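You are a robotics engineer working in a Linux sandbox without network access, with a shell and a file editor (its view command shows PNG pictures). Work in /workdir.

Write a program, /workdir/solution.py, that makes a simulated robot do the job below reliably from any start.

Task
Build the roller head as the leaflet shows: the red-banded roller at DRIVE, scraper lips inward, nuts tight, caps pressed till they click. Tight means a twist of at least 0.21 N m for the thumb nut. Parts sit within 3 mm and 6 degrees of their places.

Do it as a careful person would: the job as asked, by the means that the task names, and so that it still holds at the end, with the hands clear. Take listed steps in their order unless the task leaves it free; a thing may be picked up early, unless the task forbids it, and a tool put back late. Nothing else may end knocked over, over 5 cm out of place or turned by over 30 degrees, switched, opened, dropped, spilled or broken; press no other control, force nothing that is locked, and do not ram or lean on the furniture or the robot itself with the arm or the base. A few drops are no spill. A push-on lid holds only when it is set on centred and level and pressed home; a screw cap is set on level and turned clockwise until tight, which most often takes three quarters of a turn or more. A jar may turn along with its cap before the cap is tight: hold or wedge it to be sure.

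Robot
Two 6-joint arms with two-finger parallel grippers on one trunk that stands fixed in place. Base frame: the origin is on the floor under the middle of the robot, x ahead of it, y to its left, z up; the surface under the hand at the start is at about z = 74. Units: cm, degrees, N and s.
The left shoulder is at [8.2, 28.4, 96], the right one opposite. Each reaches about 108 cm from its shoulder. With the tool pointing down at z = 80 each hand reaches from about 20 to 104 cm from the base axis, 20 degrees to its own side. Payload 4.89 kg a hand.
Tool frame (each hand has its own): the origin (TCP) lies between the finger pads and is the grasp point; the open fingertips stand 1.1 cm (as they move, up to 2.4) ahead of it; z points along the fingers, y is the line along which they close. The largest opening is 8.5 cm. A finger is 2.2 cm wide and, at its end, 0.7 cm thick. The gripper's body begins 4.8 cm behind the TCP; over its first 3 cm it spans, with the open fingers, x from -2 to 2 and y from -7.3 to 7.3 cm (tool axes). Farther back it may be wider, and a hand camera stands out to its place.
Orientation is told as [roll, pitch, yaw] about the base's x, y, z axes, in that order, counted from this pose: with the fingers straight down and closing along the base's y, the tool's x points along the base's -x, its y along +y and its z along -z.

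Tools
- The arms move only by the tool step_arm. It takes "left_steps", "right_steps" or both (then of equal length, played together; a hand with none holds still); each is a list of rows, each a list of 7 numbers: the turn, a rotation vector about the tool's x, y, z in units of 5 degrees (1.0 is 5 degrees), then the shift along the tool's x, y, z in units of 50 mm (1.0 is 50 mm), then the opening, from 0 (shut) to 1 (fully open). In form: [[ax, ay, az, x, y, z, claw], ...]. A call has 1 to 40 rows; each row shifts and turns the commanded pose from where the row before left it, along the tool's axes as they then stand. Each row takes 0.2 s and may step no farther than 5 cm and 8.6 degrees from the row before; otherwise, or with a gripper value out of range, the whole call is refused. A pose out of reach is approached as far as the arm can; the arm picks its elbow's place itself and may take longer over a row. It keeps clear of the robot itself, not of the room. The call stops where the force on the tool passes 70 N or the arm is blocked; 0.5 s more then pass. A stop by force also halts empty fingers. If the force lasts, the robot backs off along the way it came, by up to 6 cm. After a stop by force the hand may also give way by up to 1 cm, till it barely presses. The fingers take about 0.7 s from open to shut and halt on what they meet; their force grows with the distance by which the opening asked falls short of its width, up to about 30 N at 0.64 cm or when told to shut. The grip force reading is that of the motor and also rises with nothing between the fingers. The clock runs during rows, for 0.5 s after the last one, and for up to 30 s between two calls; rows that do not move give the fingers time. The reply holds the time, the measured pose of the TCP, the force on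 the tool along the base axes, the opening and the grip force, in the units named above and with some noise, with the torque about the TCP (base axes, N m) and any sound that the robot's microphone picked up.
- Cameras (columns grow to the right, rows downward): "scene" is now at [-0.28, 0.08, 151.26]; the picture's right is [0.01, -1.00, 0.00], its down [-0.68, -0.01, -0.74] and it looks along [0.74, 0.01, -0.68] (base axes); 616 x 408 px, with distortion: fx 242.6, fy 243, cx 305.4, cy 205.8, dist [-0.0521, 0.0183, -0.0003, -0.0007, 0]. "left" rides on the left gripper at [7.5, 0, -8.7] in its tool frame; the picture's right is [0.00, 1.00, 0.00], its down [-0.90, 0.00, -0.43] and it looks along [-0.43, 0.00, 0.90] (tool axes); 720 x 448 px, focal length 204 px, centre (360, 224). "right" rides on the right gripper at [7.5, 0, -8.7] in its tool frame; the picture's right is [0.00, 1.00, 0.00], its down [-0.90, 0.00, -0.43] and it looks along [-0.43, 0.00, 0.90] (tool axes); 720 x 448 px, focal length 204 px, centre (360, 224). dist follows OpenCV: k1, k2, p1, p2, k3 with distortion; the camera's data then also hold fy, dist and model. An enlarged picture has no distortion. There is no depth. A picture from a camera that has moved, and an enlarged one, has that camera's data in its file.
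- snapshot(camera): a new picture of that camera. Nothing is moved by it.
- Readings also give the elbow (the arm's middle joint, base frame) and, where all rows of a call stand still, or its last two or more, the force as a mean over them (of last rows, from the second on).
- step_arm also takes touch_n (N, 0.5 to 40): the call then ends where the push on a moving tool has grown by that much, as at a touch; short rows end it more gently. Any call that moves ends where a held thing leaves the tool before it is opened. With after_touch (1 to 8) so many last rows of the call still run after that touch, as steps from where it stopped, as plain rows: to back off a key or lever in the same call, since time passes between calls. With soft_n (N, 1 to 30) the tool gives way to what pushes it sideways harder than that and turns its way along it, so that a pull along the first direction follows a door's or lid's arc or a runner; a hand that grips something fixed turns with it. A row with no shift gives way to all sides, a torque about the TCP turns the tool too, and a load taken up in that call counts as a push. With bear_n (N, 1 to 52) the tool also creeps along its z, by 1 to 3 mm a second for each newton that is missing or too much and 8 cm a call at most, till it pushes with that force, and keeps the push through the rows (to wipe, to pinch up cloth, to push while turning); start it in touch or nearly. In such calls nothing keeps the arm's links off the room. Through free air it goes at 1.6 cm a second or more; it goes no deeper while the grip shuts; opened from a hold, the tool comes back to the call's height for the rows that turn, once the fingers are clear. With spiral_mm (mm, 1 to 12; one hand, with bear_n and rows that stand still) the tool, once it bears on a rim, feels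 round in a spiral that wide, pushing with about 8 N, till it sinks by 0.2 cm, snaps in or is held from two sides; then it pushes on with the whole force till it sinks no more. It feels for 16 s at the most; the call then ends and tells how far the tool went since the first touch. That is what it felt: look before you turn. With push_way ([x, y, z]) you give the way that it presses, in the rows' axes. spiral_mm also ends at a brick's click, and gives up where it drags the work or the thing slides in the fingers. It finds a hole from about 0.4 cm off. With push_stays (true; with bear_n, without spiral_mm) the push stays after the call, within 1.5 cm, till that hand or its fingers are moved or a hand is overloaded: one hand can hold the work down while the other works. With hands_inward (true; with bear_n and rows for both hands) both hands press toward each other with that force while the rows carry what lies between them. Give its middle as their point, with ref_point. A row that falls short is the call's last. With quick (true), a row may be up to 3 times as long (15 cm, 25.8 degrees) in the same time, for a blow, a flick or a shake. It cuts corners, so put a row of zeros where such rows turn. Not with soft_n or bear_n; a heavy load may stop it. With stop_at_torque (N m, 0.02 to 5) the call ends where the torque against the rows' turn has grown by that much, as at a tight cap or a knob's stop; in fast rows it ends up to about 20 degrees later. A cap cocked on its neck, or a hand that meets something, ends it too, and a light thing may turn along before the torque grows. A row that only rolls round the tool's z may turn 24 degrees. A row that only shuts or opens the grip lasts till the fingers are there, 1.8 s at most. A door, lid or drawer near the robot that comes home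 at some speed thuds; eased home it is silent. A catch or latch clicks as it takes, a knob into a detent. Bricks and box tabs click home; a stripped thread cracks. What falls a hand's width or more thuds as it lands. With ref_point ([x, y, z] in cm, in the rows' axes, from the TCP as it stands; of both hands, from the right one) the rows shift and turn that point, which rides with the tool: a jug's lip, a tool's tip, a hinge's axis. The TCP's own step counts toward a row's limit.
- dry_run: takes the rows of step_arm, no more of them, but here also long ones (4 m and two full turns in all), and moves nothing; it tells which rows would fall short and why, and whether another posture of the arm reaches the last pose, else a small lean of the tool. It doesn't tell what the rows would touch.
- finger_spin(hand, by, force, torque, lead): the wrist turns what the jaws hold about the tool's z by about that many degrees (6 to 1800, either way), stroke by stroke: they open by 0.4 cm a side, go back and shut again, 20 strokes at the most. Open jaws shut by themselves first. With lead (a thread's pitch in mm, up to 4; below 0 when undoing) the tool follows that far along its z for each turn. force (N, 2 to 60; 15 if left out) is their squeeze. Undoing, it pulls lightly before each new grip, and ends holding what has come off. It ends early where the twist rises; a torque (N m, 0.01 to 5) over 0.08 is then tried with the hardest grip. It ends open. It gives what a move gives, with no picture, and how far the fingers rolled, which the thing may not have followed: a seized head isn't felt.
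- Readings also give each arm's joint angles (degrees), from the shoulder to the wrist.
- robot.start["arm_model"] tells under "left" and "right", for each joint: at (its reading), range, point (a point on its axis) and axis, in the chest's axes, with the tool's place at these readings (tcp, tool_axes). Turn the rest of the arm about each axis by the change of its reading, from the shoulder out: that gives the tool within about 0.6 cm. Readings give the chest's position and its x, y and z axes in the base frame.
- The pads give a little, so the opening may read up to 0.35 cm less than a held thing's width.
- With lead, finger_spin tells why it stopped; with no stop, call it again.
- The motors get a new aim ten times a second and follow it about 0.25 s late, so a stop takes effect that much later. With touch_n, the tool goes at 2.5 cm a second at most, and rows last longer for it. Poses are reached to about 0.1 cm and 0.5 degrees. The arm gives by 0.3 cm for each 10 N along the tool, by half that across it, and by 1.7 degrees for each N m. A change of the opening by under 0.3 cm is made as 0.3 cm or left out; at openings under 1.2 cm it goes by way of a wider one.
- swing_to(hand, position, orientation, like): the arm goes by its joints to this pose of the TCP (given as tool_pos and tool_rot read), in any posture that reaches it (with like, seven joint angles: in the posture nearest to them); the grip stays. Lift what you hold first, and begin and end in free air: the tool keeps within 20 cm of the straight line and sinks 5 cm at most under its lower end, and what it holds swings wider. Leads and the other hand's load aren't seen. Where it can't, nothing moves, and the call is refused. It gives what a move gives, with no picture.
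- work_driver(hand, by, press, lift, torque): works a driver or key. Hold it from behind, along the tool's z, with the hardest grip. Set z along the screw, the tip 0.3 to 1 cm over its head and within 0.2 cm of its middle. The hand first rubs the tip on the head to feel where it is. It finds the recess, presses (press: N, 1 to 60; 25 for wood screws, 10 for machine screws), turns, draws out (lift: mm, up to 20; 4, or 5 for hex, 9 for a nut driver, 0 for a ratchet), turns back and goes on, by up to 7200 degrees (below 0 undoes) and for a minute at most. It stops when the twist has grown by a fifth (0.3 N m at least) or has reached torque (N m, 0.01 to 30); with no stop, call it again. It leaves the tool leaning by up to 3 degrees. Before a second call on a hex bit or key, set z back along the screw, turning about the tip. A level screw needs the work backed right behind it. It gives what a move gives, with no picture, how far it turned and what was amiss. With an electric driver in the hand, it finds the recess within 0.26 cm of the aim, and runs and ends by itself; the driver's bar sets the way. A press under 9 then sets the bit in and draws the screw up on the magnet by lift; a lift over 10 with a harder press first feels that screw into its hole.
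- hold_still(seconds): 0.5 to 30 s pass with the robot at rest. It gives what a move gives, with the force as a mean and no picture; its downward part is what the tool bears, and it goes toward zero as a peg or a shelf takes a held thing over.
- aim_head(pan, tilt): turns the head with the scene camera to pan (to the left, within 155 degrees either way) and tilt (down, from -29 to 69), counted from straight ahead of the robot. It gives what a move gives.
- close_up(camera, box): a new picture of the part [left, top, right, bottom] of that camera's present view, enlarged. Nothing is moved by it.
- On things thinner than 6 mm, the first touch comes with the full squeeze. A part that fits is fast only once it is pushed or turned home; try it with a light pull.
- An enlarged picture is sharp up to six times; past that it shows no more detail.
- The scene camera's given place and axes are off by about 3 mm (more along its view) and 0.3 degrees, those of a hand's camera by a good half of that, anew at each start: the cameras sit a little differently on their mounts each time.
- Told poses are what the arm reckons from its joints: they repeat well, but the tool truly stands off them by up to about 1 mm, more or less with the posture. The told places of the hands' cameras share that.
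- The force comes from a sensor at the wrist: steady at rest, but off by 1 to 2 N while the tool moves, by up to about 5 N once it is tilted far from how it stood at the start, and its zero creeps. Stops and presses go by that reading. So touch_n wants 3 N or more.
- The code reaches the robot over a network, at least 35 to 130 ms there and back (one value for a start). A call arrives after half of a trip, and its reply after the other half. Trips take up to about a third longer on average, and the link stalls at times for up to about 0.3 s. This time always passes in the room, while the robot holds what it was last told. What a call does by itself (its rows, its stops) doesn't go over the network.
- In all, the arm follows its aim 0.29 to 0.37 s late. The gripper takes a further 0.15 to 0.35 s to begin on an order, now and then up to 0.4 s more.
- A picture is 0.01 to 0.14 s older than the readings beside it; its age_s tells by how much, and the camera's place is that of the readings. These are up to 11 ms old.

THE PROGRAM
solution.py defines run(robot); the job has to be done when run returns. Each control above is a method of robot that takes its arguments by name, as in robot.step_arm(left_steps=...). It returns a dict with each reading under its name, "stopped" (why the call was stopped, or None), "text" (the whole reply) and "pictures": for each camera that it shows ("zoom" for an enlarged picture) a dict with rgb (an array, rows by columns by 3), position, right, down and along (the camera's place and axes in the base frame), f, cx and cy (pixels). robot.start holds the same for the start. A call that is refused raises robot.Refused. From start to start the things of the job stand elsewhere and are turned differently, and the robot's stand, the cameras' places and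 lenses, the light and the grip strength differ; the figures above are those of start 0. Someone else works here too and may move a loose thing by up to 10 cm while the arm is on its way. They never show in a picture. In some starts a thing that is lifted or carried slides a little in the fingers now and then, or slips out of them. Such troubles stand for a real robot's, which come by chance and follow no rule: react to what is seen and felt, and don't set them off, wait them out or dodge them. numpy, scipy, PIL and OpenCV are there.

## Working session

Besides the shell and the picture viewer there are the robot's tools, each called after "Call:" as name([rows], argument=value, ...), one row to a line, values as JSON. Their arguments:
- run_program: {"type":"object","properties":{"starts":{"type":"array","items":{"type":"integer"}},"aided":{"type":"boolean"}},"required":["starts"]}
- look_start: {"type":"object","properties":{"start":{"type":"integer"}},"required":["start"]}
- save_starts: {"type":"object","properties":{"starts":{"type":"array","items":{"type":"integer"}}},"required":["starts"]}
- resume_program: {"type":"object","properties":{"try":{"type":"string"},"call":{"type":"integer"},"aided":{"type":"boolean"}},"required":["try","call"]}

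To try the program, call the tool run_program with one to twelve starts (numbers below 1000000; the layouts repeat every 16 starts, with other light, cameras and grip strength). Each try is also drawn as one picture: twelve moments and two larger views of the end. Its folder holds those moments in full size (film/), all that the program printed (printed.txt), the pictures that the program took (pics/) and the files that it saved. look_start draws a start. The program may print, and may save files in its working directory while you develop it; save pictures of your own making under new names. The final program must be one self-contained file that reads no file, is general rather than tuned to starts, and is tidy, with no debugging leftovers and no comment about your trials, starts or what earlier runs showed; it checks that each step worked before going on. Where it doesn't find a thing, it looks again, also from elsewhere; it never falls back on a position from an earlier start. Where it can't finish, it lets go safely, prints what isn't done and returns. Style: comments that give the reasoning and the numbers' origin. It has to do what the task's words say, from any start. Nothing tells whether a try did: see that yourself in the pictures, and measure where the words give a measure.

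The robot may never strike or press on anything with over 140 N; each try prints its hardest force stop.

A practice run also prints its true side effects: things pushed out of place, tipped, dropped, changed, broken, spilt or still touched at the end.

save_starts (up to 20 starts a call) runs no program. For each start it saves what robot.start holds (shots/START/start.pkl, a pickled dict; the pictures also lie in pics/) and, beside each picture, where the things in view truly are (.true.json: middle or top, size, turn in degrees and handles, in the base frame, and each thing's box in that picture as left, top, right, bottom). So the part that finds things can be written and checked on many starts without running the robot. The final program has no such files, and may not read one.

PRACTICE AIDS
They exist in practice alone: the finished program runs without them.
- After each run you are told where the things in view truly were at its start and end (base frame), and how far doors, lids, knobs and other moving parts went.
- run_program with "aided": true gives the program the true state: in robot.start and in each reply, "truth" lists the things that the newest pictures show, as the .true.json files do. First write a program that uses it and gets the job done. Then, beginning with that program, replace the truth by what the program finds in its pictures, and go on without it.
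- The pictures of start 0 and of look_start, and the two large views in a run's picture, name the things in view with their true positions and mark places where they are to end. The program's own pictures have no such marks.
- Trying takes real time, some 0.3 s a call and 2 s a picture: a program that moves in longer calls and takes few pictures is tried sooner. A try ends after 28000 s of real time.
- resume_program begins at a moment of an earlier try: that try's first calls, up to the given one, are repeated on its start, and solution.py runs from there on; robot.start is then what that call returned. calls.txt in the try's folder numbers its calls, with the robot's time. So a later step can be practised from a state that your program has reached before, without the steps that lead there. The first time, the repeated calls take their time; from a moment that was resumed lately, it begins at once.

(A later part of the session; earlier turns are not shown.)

```bash
cd /workdir && ls && wc -l src/* && cat src/a_geom.py src/b_kin.py src/c_shape.py
```

```text
__pycache__
dev
pics
runs
shots
solution.py
src
start0
  100 src/a_geom.py
   78 src/b_kin.py
  175 src/c_shape.py
  206 src/d_parts.py
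  188 src/e_view.py
   79 src/f_body.py
   99 src/g_bench.py
  187 src/h_arm.py
   41 src/i_head.py
  247 src/j_find.py
  144 src/k_eyes.py
  263 src/l_plan.py
   53 src/m_seats.py
  127 src/n_work.py
 1987 total
import functools
import itertools

import cv2
import numpy as np
from scipy.spatial.transform import Rotation

# ---------------------------------------------------------------------------
# Poses: 4 x 4 matrices in cm, angles in degrees
# ---------------------------------------------------------------------------

X, Y, Z = np.eye(3)
HANDS = ("left", "right")
DOWN = np.diag([-1.0, 1.0, -1.0, 1.0])  # the tool's axes at roll, pitch, yaw 0


def unit(v):
    v = np.asarray(v, float)
    return v / np.maximum(np.linalg.norm(v, axis=-1, keepdims=True), 1e-12)


def shift(*v):
    pose = np.eye(4)
    pose[:3, 3] = v[0] if len(v) == 1 else v
    return pose


def turn(axis, degrees=None):
    """A turn about the origin: axis and angle, or one rotation vector in degrees."""
    vector = np.asarray(axis, float) if degrees is None else unit(axis) * degrees
    pose = np.eye(4)
    pose[:3, :3] = cv2.Rodrigues(np.radians(vector))[0]
    return pose


def turn_about(point, axis, degrees=None):
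    return shift(point) @ turn(axis, degrees) @ shift(-np.asarray(point))


def turn_onto(a, b):
    """The shortest turn that takes direction a to direction b."""
    a, b = unit(a), unit(b)
    axis = np.cross(a, b)
    if np.linalg.norm(axis) < 1e-9:
        axis = np.cross(a, X if abs(a[0]) < 0.9 else Y)
    return turn(axis, angle_between(a, b))


def inverse(pose):
    out = np.eye(4)
    out[:3, :3] = pose[:3, :3].T
    out[:3, 3] = -pose[:3, :3].T @ pose[:3, 3]
    return out


def apply(pose, points):
    return np.asarray(points, float) @ pose[:3, :3].T + pose[:3, 3]


def placed(pose, position):
    out = pose.copy()
    out[:3, 3] = position
    return out


def turn_vector(pose):
    return np.degrees(Rotation.from_matrix(pose[:3, :3]).as_rotvec())


def angle_between(a, b):
    return np.degrees(np.arccos(np.clip(unit(a) @ unit(b), -1, 1)))


def bearing(v):
    return np.degrees(np.arctan2(v[1], v[0]))


def wrap(angle, period=360.0):
    return (angle + period / 2) % period - period / 2


def gap(a, b):
    """Distance and angle between two poses."""
    return np.linalg.norm(a[:3, 3] - b[:3, 3]), np.linalg.norm(turn_vector(inverse(a) @ b))


def between(a, b, step=4.5, swing=8.0):
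    """Evenly spaced poses after a, up to and with b."""
    distance, angle = gap(a, b)
    count = int(max(1, np.ceil(distance / step - 1e-6), np.ceil(angle / swing - 1e-6)))
    vector = turn_vector(inverse(a) @ b)
    return [placed(a @ turn(vector * k), a[:3, 3] + k * (b[:3, 3] - a[:3, 3]))
            for k in np.arange(1, count + 1) / count]


def circle(count):
    angles = 2 * np.pi * np.arange(count) / count
    return np.stack([np.cos(angles), np.sin(angles), 0 * angles], 1)


# ---------------------------------------------------------------------------
# Arm kinematics
# ---------------------------------------------------------------------------

class Linkage:
    """Closed-form kinematics of one arm, with the lengths read from the robot's arm model.

    Joint 1 swings a vertical plane, joints 2 to 4 bend in it, 5 and 6 aim and roll the tool.
    """

    def __init__(self, hand, start):
        model = start["arm_model"][hand]
        points = np.array(model["point"]) + start["chest position"]
        tcp = np.array(model["tcp"]) + start["chest position"]
        across = unit(model["axis"][1])
        self.side = 1.0 if hand == "left" else -1.0
        self.base = points[0]

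        def in_plane(a, b):
            return np.linalg.norm(np.cross(b - a, across))

        self.upper = in_plane(points[1], points[3])
        self.fore = in_plane(points[3], points[4])
        self.offset = (points[5] - self.base) @ across
        self.wrist = np.linalg.norm(points[6] - points[5] - ((points[6] - points[5]) @ unit(
            model["axis"][6])) * unit(model["axis"][6]))
        self.tool = abs((tcp - points[5]) @ unit(model["axis"][6]))
        self.limits = np.array(model["range"])[[0, 1, 3, 4, 5, 6]]

    def joints(self, poses):
        """Joint angles for an array of tool poses; nan where the arm is too short."""
        poses = np.asarray(poses)
        along, closing = poses[..., :3, 2], poses[..., :3, 1]
        centre = poses[..., :3, 3] - self.tool * along - self.base
        with np.errstate(invalid="ignore"):
            swing = np.arctan2(centre[..., 1], centre[..., 0]) - np.arcsin(
                self.offset / np.hypot(centre[..., 0], centre[..., 1]))
            out = np.stack([np.cos(swing), np.sin(swing), 0 * swing], -1)
            across = np.cross(Z, out)
            fifth = unit(np.cross(along, across))
            wrist = centre - self.wrist * fifth
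            r, h = (wrist * out).sum(-1), wrist[..., 2]
            elbow = np.arccos((r * r + h * h - self.upper ** 2 - self.fore ** 2)
                              / (2 * self.upper * self.fore))
        lift = np.arctan2(r, h) - np.arctan2(self.fore * np.sin(elbow),
                                             self.upper + self.fore * np.cos(elbow))
        pitch = lift + elbow + np.arctan2(fifth[..., 2], (fifth * out).sum(-1))
        yaw = np.arccos(np.clip(-self.side * (along * across).sum(-1), -1, 1))
        roll = np.arctan2((closing * fifth).sum(-1), (closing * np.cross(fifth, along)).sum(-1))
        return np.degrees(np.stack([-self.side * swing, lift, elbow, pitch, yaw,
                                    -self.side * roll], -1))

    def frames(self, joints):
        """Tool poses, and the elbow and the three wrist points, for an array of joint angles."""
        swing, lift, elbow, pitch, yaw, roll = np.moveaxis(np.radians(joints), -1, 0)[..., None]
        swing, roll = -self.side * swing, -self.side * roll
        out = np.cos(swing) * X + np.sin(swing) * Y
        across = np.cross(Z, out)
        knee = self.base + self.upper * (np.sin(lift) * out + np.cos(lift) * Z)
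        first = knee + self.fore * (np.sin(lift + elbow) * out + np.cos(lift + elbow) * Z)
        second = first + self.offset * across
        rise = pitch - lift - elbow
        fifth = np.cos(rise) * out + np.sin(rise) * Z
        third = second + self.wrist * fifth
        along = np.sin(yaw) * np.cross(across, fifth) - self.side * np.cos(yaw) * across
        closing = np.sin(roll) * fifth + np.cos(roll) * np.cross(fifth, along)
        poses = np.zeros(along.shape[:-1] + (4, 4))
        poses[..., :3, :] = np.stack([np.cross(closing, along), closing, along,
                                      third + self.tool * along], -1)
        poses[..., 3, 3] = 1
        return poses, np.stack([knee, first, second, third], -2)

    def usable(self, joints):
        """Inside the limits, and clear of the stretched elbow and the aligned wrist."""
        inside = ((joints > self.limits[:, 0] + 4) & (joints < self.limits[:, 1] - 4)).all(-1)
        return inside & (joints[..., 2] > 14) & (abs(joints[..., 4] - 90) < 68)


# ---------------------------------------------------------------------------
# Shapes: the edges that a camera sees, and the solids that hide or get in the way
# ---------------------------------------------------------------------------

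class Drum:
    """A solid cylinder along z."""

    def __init__(self, radius, low, high, x=0.0, y=0.0):
        self.radius, self.low, self.high, self.at = radius, low, high, np.array([x, y])

    def side_distance(self, xy):
        return np.hypot(xy[..., 0] - self.at[0], xy[..., 1] - self.at[1]) - self.radius

    def side_span(self, xy, ray, skin):
        xy = xy - self.at
        a = np.maximum((ray * ray).sum(-1), 1e-12)
        b = (xy * ray).sum(-1) / a
        root = b * b - ((xy * xy).sum(-1) - (self.radius - skin) ** 2) / a
        half = np.sqrt(np.maximum(root, 0))
        return -b - half, np.where(root > 0, half - b, -np.inf)

    def outline(self):
        return self.at + self.radius * circle(16)[:, :2]


class Prism:
    """A convex outline, given counterclockwise, drawn out along z."""

    def __init__(self, corners, low, high):
        self.corners, self.low, self.high = np.array(corners, float), low, high
        sides = unit(np.roll(self.corners, -1, 0) - self.corners)
        self.normals = np.stack([sides[:, 1], -sides[:, 0]], 1)
        self.reach = (self.normals * self.corners).sum(1)

    def side_distance(self, xy):
        beyond = xy @ self.normals.T - self.reach
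        if len(self.reach) == 4:  # near enough for the corners of boxes
            outside = np.linalg.norm(np.maximum(beyond, 0), axis=-1)
            return np.where(outside > 0, outside, beyond.max(-1))
        return beyond.max(-1)

    def side_span(self, xy, ray, skin):
        rate = ray @ self.normals.T
        rate = np.where(abs(rate) < 1e-9, 1e-9, rate)
        at = (self.reach - skin - xy @ self.normals.T) / rate
        return np.where(rate < 0, at, -np.inf).max(-1), np.where(rate > 0, at, np.inf).min(-1)

    def outline(self):
        return self.corners


def rectangle(length, width, x=0.0, y=0.0):
    return np.array([[1, 1], [-1, 1], [-1, -1], [1, -1]]) * [length / 2, width / 2] + [x, y]


class Shape:
    """Edge samples and convex solids, both in the thing's own axes."""

    def __init__(self, spacing=0.12):
        self.spacing = spacing
        self.edges = np.zeros((0, 4, 3))  # point, tangent and the normals of the two faces
        self.limbs = []  # drums whose outline depends on the viewpoint
        self.bores = []  # circles at the foot of a hole's chamfer, with the height of its mouth
        self.solids = []
        self.bulk = []  # solids that get in the way but hide little, such as a ring of teeth

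    def _add(self, *columns):
        self.edges = np.concatenate([self.edges, np.stack(np.broadcast_arrays(*columns), 1)])

    def line(self, a, b, face, other=None):
        a, b = np.array(a, float), np.array(b, float)
        count = max(2, int(np.linalg.norm(b - a) / self.spacing))
        along = (np.arange(count)[:, None] + 0.7) / (count + 0.4)
        self._add(a + along * (b - a), unit(b - a), face, face if other is None else other)

    def ring(self, radius, z, facing, x=0.0, y=0.0, outer=False):
        """A circle on the face that looks up (facing 1), down (-1) or neither way (0)."""
        out = circle(max(12, int(2 * np.pi * radius / self.spacing)))
        face = facing * Z if facing else out
        self._add(radius * out + [x, y, z], np.cross(Z, out), face, out if outer else face)

    def bore(self, radius, z, facing, mouth):
        self.bores.append((radius, z, facing, mouth))

    def loop(self, corners, z, facing, outer=False):
        for a, b in zip(corners, np.roll(corners, -1, 0)):
            side = np.cross(unit([*(b - a), 0]), Z)
            self.line([*a, z], [*b, z], facing * Z, side if outer else None)

    def drum(self, radius, low, high, x=0.0, y=0.0, bevel=(0, 0)):
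        """A cylinder; bevel gives the chamfer at each end, or None where it joins a wider part."""
        ends = [low + (bevel[0] or 0), high - (bevel[1] or 0)]
        self.limbs.append(Drum(radius, *ends, x, y))
        self.solids.append(self.limbs[-1])
        for end, z, chamfer, facing in zip(ends, (low, high), bevel, (-1, 1)):
            self.ring(radius, end, 0 if chamfer is None else facing, x, y, outer=True)
            if chamfer:
                self.ring(radius - chamfer, z, facing, x, y)
                self.solids.append(Drum(radius - chamfer, min(z, end), max(z, end), x, y))

    def prism(self, corners, low, high, solid=True):
        self.loop(corners, low, -1, outer=True)
        self.loop(corners, high, 1, outer=True)
        sides = np.cross(unit(np.c_[np.roll(corners, -1, 0) - corners, 0 * corners[:, 0]]), Z)
        for corner, after, before in zip(corners, sides, np.roll(sides, 1, 0)):
            self.line([*corner, low], [*corner, high], after, before)
        if solid:
            self.solids.append(Prism(corners, low, high))

    def distance(self, points):
        """Signed distance from points to the nearest solid."""
        best = np.full(points.shape[:-1], np.inf)
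        for solid in self.solids + self.bulk:
            side = solid.side_distance(points[..., :2])
            end = np.maximum(solid.low - points[..., 2], points[..., 2] - solid.high)
            best = np.minimum(best, np.where((side > 0) & (end > 0), np.hypot(side, end),
                                             np.maximum(side, end)))
        return best

    def hides(self, points, eye, skin=0.025):
        """Which of the lines from points to eye pass through a solid."""
        ray = eye - points
        rise = np.where(abs(ray[:, 2]) < 1e-9, 1e-9, ray[:, 2])
        hidden = np.zeros(len(points), bool)
        for solid in self.solids:
            enter, leave = solid.side_span(points[:, :2], ray[:, :2], skin)
            low = (solid.low + skin - points[:, 2]) / rise
            high = (solid.high - skin - points[:, 2]) / rise
            hidden |= (np.maximum(np.maximum(enter, np.minimum(low, high)), 0)
                       < np.minimum(np.minimum(leave, np.maximum(low, high)), 1))
        return hidden

    def seen_from(self, eye):
        """Points and tangents of the edges that show from eye."""
        points, tangents, first, second = np.moveaxis(self.edges, 1, 0)
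        ray = unit(eye - points)
        facing = np.maximum((ray * first).sum(1), (ray * second).sum(1)) > 0.05
        points, tangents = [points[facing]], [tangents[facing]]
        for limb in self.limbs:
            away = eye[:2] - limb.at
            if np.linalg.norm(away) > 1.5 * limb.radius:
                heights = np.arange(limb.low + self.spacing / 2, limb.high, self.spacing)
                spread = np.arccos(limb.radius / np.linalg.norm(away))
                for angle in np.arctan2(away[1], away[0]) + np.array([-spread, spread]):
                    foot = [*(limb.at + limb.radius * np.array([np.cos(angle), np.sin(angle)])), 0]
                    points.append(foot + heights[:, None] * Z)
                    tangents.append(np.tile(Z, (len(heights), 1)))
        points, tangents = np.concatenate(points), np.concatenate(tangents)
        keep = ~self.hides(points, eye)
        points, tangents = [points[keep]], [tangents[keep]]
        for radius, z, facing, mouth in self.bores:
            if facing * unit(eye - mouth * Z)[2] > 0.72:  # the whole 45 degree chamfer shows
                out = circle(int(2 * np.pi * radius / self.spacing))
                points.append(radius * out + z * Z)
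                tangents.append(np.cross(Z, out))
        return np.concatenate(points), np.concatenate(tangents)

    def corners(self):
        """Points that span the solids."""
        return np.concatenate([np.c_[s.outline(), np.full(len(s.outline()), z)]
                               for s in self.solids + self.bulk for z in (s.low, s.high)])

    def skin(self, spacing=1.0):
        """Points all over the sides of the solids."""
        points = []
        for solid in self.solids + self.bulk:
            outline = solid.outline()
            rim = np.concatenate([np.linspace(a, b, int(np.linalg.norm(b - a) / spacing) + 1, False)
                                  for a, b in zip(outline, np.roll(outline, -1, 0))])
            for z in np.linspace(solid.low, solid.high, int((solid.high - solid.low) / spacing) + 2):
                points.append(np.c_[rim, np.full(len(rim), z)])
        points = np.concatenate(points)
        return points[np.unique(np.round(points / 0.4), axis=0, return_index=True)[1]]
```

```bash
cd /workdir && cat src/d_parts.py src/e_view.py
```

```text
# ---------------------------------------------------------------------------
# The kit.  Sizes were measured by fitting these models to close-up pictures.
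# Every part's z points up as built, from its underside.  The frame's x points toward DRIVE.
# ---------------------------------------------------------------------------

AXLE, POST = 2.6, 8.0  # distance of the roller axes and of the posts from the frame's middle
BASE_TOP, SHOULDER, STUD_TOP = 2.2, 12.1, 14.6
PLATE_TOP = SHOULDER + 1.0
ROLLER_FOOT = BASE_TOP + 0.8 - 1.6  # the barrel rests on the bush's flange
SQUARE_FOOT = 12.6  # on a roller, where the square for the gears begins
TOOTH = 360 / 16
MAT_TOP = 0.8


def toothed(count, flank):
    """The outline of a wheel whose tooth has these (radius, half width) pairs."""
    half = [(np.sqrt(radius ** 2 - width ** 2), width, 0) for radius, width in flank]
    tooth = [(x, -y, 0) for x, y, _ in half] + half[::-1]
    return np.concatenate([apply(turn(Z, 360 * i / count), tooth)[:, :2] for i in range(count)])


def frame_shape():
    shape = Shape(0.15)
    shape.prism(rectangle(20, 9), 1.0, BASE_TOP)
    shape.solids.append(Prism(rectangle(19, 8), 0, 1.0))
    for end in (1, -1):
        shape.ring(0.97, BASE_TOP, 1, end * AXLE)
        shape.prism(rectangle(1.2, 1.2, end * POST), BASE_TOP, SHOULDER)
        shape.drum(0.38, SHOULDER, STUD_TOP, end * POST, bevel=(None, 0.1))
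    return shape


def bush_shape():
    shape = Shape(0.07)
    shape.drum(0.9, 0, 1.0, bevel=(0.1, None))
    shape.drum(1.3, 1.0, 1.8, bevel=(0, 0.04))
    shape.ring(0.75, 1.8, 1)
    shape.bore(0.62, 1.67, 1, 1.8)
    shape.bore(0.62, 0.12, -1, 0)
    return shape


def roller_shape(square_top, banded):
    shape = Shape(0.1)
    shape.drum(0.6, 0, 1.6, bevel=(0.1, None))
    shape.drum(2.5, 1.6, 10.6, bevel=(0.1, 0.1))
    shape.drum(0.6, 10.6, SQUARE_FOOT, bevel=(None, 0.09))
    shape.prism(rectangle(0.83, 0.83), SQUARE_FOOT, square_top)
    shape.drum(0.3, square_top, square_top + 1, bevel=(None, 0.07))
    for z in (2.1, 2.5, 9.7, 10.1) if banded else ():
        shape.ring(2.5, z, 0)
    return shape


def scraper_shape():
    """The lip points along x; the two ends are alike."""
    shape = Shape(0.12)
    body, lip = rectangle(2, 2), np.array([[1, -0.5], [2.76, -0.09], [2.76, 0.09], [1, 0.5]])
    shape.prism(np.concatenate([body[:4], lip]), 0, 9.6, solid=False)
    shape.solids += [Prism(body, 0, 9.6), Prism(lip, 0, 9.6)]
    shape.loop(rectangle(1.25, 1.25), 0, -1)
    shape.loop(rectangle(1.25, 1.25), 9.6, 1)
    return shape


def plate_shape():
    shape = Shape(0.12)
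    shape.prism(rectangle(19.4, 5.4), 0, 1.0)
    for end, (z, facing) in itertools.product((1, -1), ((0, -1), (1.0, 1))):
        shape.ring(0.99, z, facing, end * AXLE)
        shape.ring(0.52, z, facing, end * POST)
    return shape


def nut_shape():
    shape = Shape(0.07)
    shape.drum(0.85, 0, 0.4, bevel=(0, None))
    shape.drum(1.4, 0.4, 1.6, bevel=(0.1, 0.1))
    shape.ring(0.46, 1.6, 1)
    shape.ring(0.46, 0, -1)
    return shape


def wheel_shape(outline, thickness, hub, bevel):
    """A gear or the sprocket: a toothed disc, a hub on top and a square bore."""
    shape = Shape(0.08)
    shape.loop(outline, thickness, 1)
    shape.loop(outline, 0, -1)
    radii = np.linalg.norm(outline, axis=1)
    shape.solids.append(Drum(radii.min(), 0, thickness))
    shape.bulk.append(Drum(radii.max(), 0, thickness))
    shape.drum(hub, thickness, 1.4, bevel=(None, bevel))
    shape.loop(rectangle(0.86, 0.86), 1.4, 1)
    shape.loop(rectangle(0.86, 0.86), 0, -1)
    return shape


def cap_shape():
    shape = Shape(0.06)
    shape.drum(0.9, 0, 1.4, bevel=(0, 0.2))
    shape.ring(0.44, 0, -1)
    shape.bore(0.32, 0.12, -1, 0)
    return shape


def mat_shape(for_rollers):
    """Either mat, x pointing away from the robot, with the holders that stand up from it."""
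    shape = Shape(0.3)
    shape.loop(rectangle(26.1, 25.2), MAT_TOP - 0.1, 1)  # its edges are rounded
    shape.solids.append(Prism(rectangle(26.1, 25.2), 0, MAT_TOP))
    for end in (1, -1):
        if for_rollers:
            shape.drum(1.64, MAT_TOP, 2.6, 8.35, 5.2 * end, bevel=(None, 0))
            shape.prism(rectangle(1.07, 1.07, -1.55, 1.3 + 5.4 * end), MAT_TOP, 2.8)
        else:
            shape.prism(rectangle(7.4, 0.7, 8.1, 5.2 * end), MAT_TOP, MAT_TOP + 1.0)
    return shape


def leaflet_shape():
    """An A3 sheet.  x runs up it, from the middle of the part that shows against the table."""
    shape = Shape(0.4)
    shape.loop(rectangle(29.7, 42, 7), 0, 1)
    shape.solids.append(Prism(rectangle(29.7, 42, 7), -0.4, 0))
    return shape


def spins(span, step):
    return [turn(Z, angle) for angle in np.arange(0, span - 1e-6, step)]


def lying(*rolls):
    """On its side, pointing any way, after each of these turns about its own axis."""
    return [spin @ turn(Y, 90) @ turn(Z, roll) for spin in spins(360, 12) for roll in rolls]


def over(height):
    """The turn that stands a thing of this height on its head, in the same place."""
    return turn_about(Z * height / 2, X, 180)


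class Kind:
    """A sort of thing.

    colour, blob   its tint, and the width (cm) of the patch that it makes in a picture
    count          how many there are
    rests          the orientations in which it can lie on a level top
    twins          moves after which it looks nearly the same, to be told apart by small edges
    same           moves after which it is the same
    """

    def __init__(self, name, shape, colour, blob, count, rests, twins=(), same=(np.eye(4),)):
        self.name, self.shape, self.colour, self.blob, self.count = name, shape, colour, blob, count
        self.rests, self.twins, self.same = rests, list(twins), np.array(same)
        self.hull, self.skin = shape.corners(), shape.skin()
        low, high = self.hull.min(0), self.hull.max(0)
        grid = np.stack(np.meshgrid(*np.linspace(low, high, 23)[1::2].T), -1).reshape(-1, 3)
        inside = grid[shape.distance(grid) < 0]
        self.middle = Z * inside[:, 2].mean()
        self.core = inside[np.linspace(0, len(inside) - 1, 37).astype(int)]
        self.radius = np.linalg.norm(self.hull - self.middle, axis=1).max()


def either_way(rests):
    return rests + [rest @ turn(X, 180) for rest in rests]


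def round_kind(name, shape, colour, blob, count):
    return Kind(name, shape, colour, blob, count, either_way([np.eye(4)]) + lying(0)[::2],
                [over(shape.corners()[:, 2].max())], spins(360, 15))


def roller_kind(name, square_top, banded):
    return Kind(name, roller_shape(square_top, banded), "white", 5, 1, [np.eye(4)] + lying(0),
                spins(90, 10)[1:] + [over(12.2)], spins(360, 15))


def wheel_kind(name, teeth, flank, sizes, colour, count):
    pitch = 360 / teeth
    return Kind(name, wheel_shape(toothed(teeth, flank), *sizes), colour, 4, count,
                either_way(spins(pitch, pitch / 4)), spins(90 if teeth == 16 else 360, pitch)[1:],
                spins(360, 90))


ASKEW = [turn(Z, angle) for angle in range(-30, 31, 6)]  # mats and leaflet face the robot
ROLLER_MAT = Kind("roller mat", mat_shape(True), "purple", 20, 1, ASKEW)
PLATE_MAT = Kind("plate mat", mat_shape(False), "purple", 20, 1, ASKEW)
LEAFLET = Kind("leaflet", leaflet_shape(), "white", 25, 1, [spin @ turn(Y, -60) for spin in ASKEW])
FRAME = Kind("frame", frame_shape(), "white", 9, 1, spins(180, 10))
PLATE = Kind("plate", plate_shape(), "white", 5, 1, spins(180, 8),
             same=[spin @ flip for spin in spins(360, 180) for flip in (np.eye(4), over(1.0))])
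DRIVE = roller_kind("drive roller", 15.4, True)
IDLE = roller_kind("idle roller", 14.0, False)
SCRAPER = Kind("scraper", scraper_shape(), "blue", 3, 2, spins(360, 20) + lying(90, 180),
               spins(360, 90)[1:], [np.eye(4), over(9.6)])
GEAR = wheel_kind("gear", 16, [(2.2, 0.27), (2.6, 0.2), (2.9, 0.095)], (1.0, 1.3, 0), "cream", 2)
SPROCKET = wheel_kind("sprocket", 13, [(1.75, 0.31), (2.2, 0.09)], (0.4, 1.2, 0.06), "grey", 1)
BUSH = round_kind("bush", bush_shape(), "bronze", 2.2, 4)
NUT = round_kind("nut", nut_shape(), "black", 2.4, 2)
RED_CAP = round_kind("red cap", cap_shape(), "red", 1.6, 1)
GREEN_CAP = round_kind("green cap", cap_shape(), "green", 1.6, 1)
MATS = (ROLLER_MAT, PLATE_MAT)
FIXTURES = (*MATS, LEAFLET)
PARTS = (PLATE, DRIVE, IDLE, SCRAPER, GEAR, SPROCKET, BUSH, NUT, RED_CAP, GREEN_CAP)  # large first


# ---------------------------------------------------------------------------
# Pictures, and fitting a shape's edges to them
# ---------------------------------------------------------------------------

def sample(image, pixels):
    """Bilinear values at an array of pixel positions."""
    flat = np.asarray(pixels, np.float32).reshape(-1, 2)
    pad = -len(flat) % 256  # remap wants a map with short sides
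    grid = np.concatenate([flat, np.zeros((pad, 2), np.float32)]).reshape(-1, 256, 2)
    values = cv2.remap(image, grid, None, cv2.INTER_LINEAR, borderMode=cv2.BORDER_REPLICATE)
    return values.reshape(len(flat) + pad, -1)[:len(flat)].reshape(*np.shape(pixels)[:-1], -1)


class View:
    """An undistorted picture with its camera, and the (shape, pose) pairs that block its sight."""

    def __init__(self, rgb, pose, focal, centre, blockers=()):
        self.rgb, self.focal, self.centre = rgb, focal, np.array(centre, float)
        self.pose, self.blockers = pose, list(blockers)
        self.size = np.array(rgb.shape[1::-1])
        self._slopes = {}

    @property
    def eye(self):
        return self.pose[:3, 3]

    def project(self, points):
        local = (np.asarray(points, float) - self.eye) @ self.pose[:3, :3]
        return local[..., :2] / np.maximum(local[..., 2:], 0.5) * self.focal + self.centre

    def scale(self, point):
        """Pixels per cm at a point."""
        return self.focal / max((point - self.eye) @ self.pose[:3, 2], 0.5)

    def rays(self, pixels):
        flat = (np.asarray(pixels, float) - self.centre) / self.focal
        return np.concatenate([flat, np.ones_like(flat[..., :1])], -1) @ self.pose[:3, :3].T

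    def at_height(self, pixels, z):
        rays = self.rays(pixels)
        return self.eye + rays * (z - self.eye[2]) / np.minimum(rays[..., 2:], -0.02)

    def around(self, point, radius, scale=np.inf):
        """The piece that shows radius cm round a point, at no more than scale pixels per cm."""
        centre, half = self.project(point), 1.3 * radius * self.scale(point) + 8
        low = np.clip(centre - half, 0, self.size - 16).astype(int)
        high = np.clip(centre + half, low + 16, self.size).astype(int)
        rgb, shrink = self.rgb[low[1]:high[1], low[0]:high[0]], min(1, scale / self.scale(point))
        if shrink < 1:
            rgb = cv2.resize(rgb, None, fx=shrink, fy=shrink, interpolation=cv2.INTER_AREA)
        return View(rgb, self.pose, self.focal * shrink, (self.centre - low + 0.5) * shrink - 0.5,
                    self.blockers)

    def shows(self, points, margin=4):
        pixels = self.project(points)
        free = ((pixels > margin) & (pixels < self.size - margin)).all(-1)
        for shape, pose in self.blockers:
            back = inverse(pose)
            free[free] = ~shape.hides(apply(back, points[free]), apply(back, self.eye))
        return free

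    def slopes(self, level):
        """Colour gradients of the picture halved so many times, in units of the weakest edge
        that counts: well over the grain, and about 2 % of the local brightness per pixel."""
        if level not in self._slopes:
            image = self.rgb.astype(np.float32)
            for _ in range(level):
                image = cv2.pyrDown(image)
            image = cv2.GaussianBlur(image, (0, 0), 0.7)
            pair = [cv2.Scharr(image, cv2.CV_32F, *order, scale=1 / 32)
                    for order in ((1, 0), (0, 1))]
            grain = np.quantile(np.linalg.norm(pair[0][::3, ::3], axis=-1), 0.4)
            weakest = 1.0 + 2.5 * grain + 0.015 * cv2.blur(image.mean(-1), (9, 9))
            self._slopes[level] = [slope / weakest[..., None] for slope in pair]
        return self._slopes[level]

    def edges_across(self, pixels, normals, level, reach):
        """Offsets (pixels) and weights (0 to 1) of the edges that cross each normal."""
        steps = np.arange(-reach - 1, reach + 2)
        spots = pixels[:, None] / 2 ** level + steps[:, None] * normals[:, None]
        gx, gy = (sample(slope, spots) for slope in self.slopes(level))
        nx, ny = normals[:, 0, None, None], normals[:, 1, None, None]
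        across = np.linalg.norm(gx * nx + gy * ny, axis=-1)
        along = np.linalg.norm(gy * nx - gx * ny, axis=-1)[:, 1:-1]
        before, peak, after = across[:, :-2], across[:, 1:-1], across[:, 2:]
        fine = 0.5 * (before - after) / np.minimum(before + after - 2 * peak, -1e-6)
        power = np.maximum(peak ** 2 - 4 * along ** 2, 0)  # within 27 degrees of the model's edge
        weights = np.where((peak > before) & (peak >= after), power / (power + 1), 0)
        return (steps[1:-1] + np.clip(fine, -0.5, 0.5)) * 2 ** level, weights

    def outline(self, shape, pose, limit):
        """At most limit edge points of a shape that show here, with their pixels and normals."""
        points, tangents = shape.seen_from(apply(inverse(pose), self.eye))
        points, tangents = apply(pose, points), tangents @ pose[:3, :3].T
        whole = len(points)
        if whole > limit:
            keep = np.linspace(0, whole - 1, limit).astype(int)
            points, tangents = points[keep], tangents[keep]
        pixels = self.project(points)
        ahead = self.project(points + 0.01 * tangents) - pixels
        keep = self.shows(points)
        share = keep.mean() if whole else 0.0
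        keep &= np.linalg.norm(ahead, axis=1) > 0.002 * self.scale(pose[:3, 3])  # not end-on
        return points[keep], pixels[keep], unit(ahead[keep]) @ [[0, 1], [-1, 0]], share

    def agreement(self, shape, pose):
        """The length of a shape's edges that the picture bears out, less a due for all of them."""
        _, pixels, normals, _ = self.outline(shape, pose, 3000)
        if not len(pixels):
            return 0.0
        offsets, weights = self.edges_across(pixels, normals, 0, 3)
        return ((weights * np.exp(-0.5 * offsets ** 2)).max(1) - 0.35).sum() * shape.spacing

    def rates(self, points, normals, pivot):
        """Pixels along each normal per cm of shift and per degree of turn about the pivot."""
        axes = self.pose[:3, :3]
        local = (points - self.eye) @ axes
        moved = np.c_[normals, -(normals * local[:, :2]).sum(1) / local[:, 2]] @ axes.T
        moved *= self.focal / local[:, 2:]
        return np.c_[moved, np.radians(np.cross(points - pivot, moved))]


def stiffness(shifts, turns, axes=np.eye(3)):
    """The information matrix of a belief with these spreads (cm, degrees) along given axes."""
    basis = np.kron(np.eye(2), axes)
    spreads = np.r_[np.broadcast_to(shifts, 3), np.broadcast_to(turns, 3)]
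    return basis @ np.diag(1 / spreads ** 2) @ basis.T


def nudged(pose, change):
    return placed(turn(change[3:]) @ pose, pose[:3, 3] + change[:3])


def difference(pose, reference):
    return np.r_[pose[:3, 3] - reference[:3, 3], turn_vector(pose @ inverse(reference))]


class Fit:
    """A shape's pose, drawn from a guess onto the edges in some views.

    Every edge sample is shared softly among the picture edges near it, and the pull narrows
    from about slack (cm) to one pixel.  score is the share of samples that end on an edge,
    share the part of the outline that could be seen, and information what the pictures tell.
    """

    def __init__(self, shape, guess, views, slack, belief, limit=500):
        self.pose, self.score, self.share = guess, 0.0, 0.0
        self.information = np.zeros((6, 6))
        scales = [view.scale(guess[:3, 3]) for view in views]
        while True:
            spreads = [max(1.0, slack * scale) for scale in scales]
            if not self._settle(shape, views, spreads, guess, belief, limit):
                self.score = 0.0
                return
            if max(spreads) <= 1.0:
                return
            slack *= 0.55

    def _settle(self, shape, views, spreads, guess, belief, limit):
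        blocks, shares = [], []
        for view, spread in zip(views, spreads):
            points, pixels, normals, share = view.outline(shape, self.pose, limit)
            shares.append(share)
            if len(points) > 12:
                level = int(np.clip(np.log2(spread / 1.5), 0, 3))
                blocks.append((view.rates(points, normals, self.pose[:3, 3]),
                               *view.edges_across(pixels, normals, level,
                                                  int(3 * spread / 2 ** level) + 1), spread))
        self.share = max(shares)
        if not blocks:
            return False
        change, offset = np.zeros(6), difference(self.pose, guess)
        for _ in range(5):
            self.information, pull, hits = np.zeros((6, 6)), np.zeros(6), []
            for rates, offsets, weights, spread in blocks:
                near = weights * np.exp(-0.5 * ((offsets - (rates @ change)[:, None]) / spread) ** 2)
                total = near.sum(1)
                target = (near * offsets).sum(1) / np.maximum(total, 1e-9)
                # Neighbouring samples err together: a view counts as 60 of them at most.
                trust = total / (total + 0.15) * min(1, 60 / len(total)) / (0.7 * spread) ** 2
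                self.information += (rates.T * trust) @ rates
                pull += (rates.T * trust) @ target
                hits.append(near.max(1))
            change = np.linalg.solve(self.information + belief, pull - belief @ offset)
        self.pose, self.score = nudged(self.pose, change), np.concatenate(hits).mean()
        return True
```

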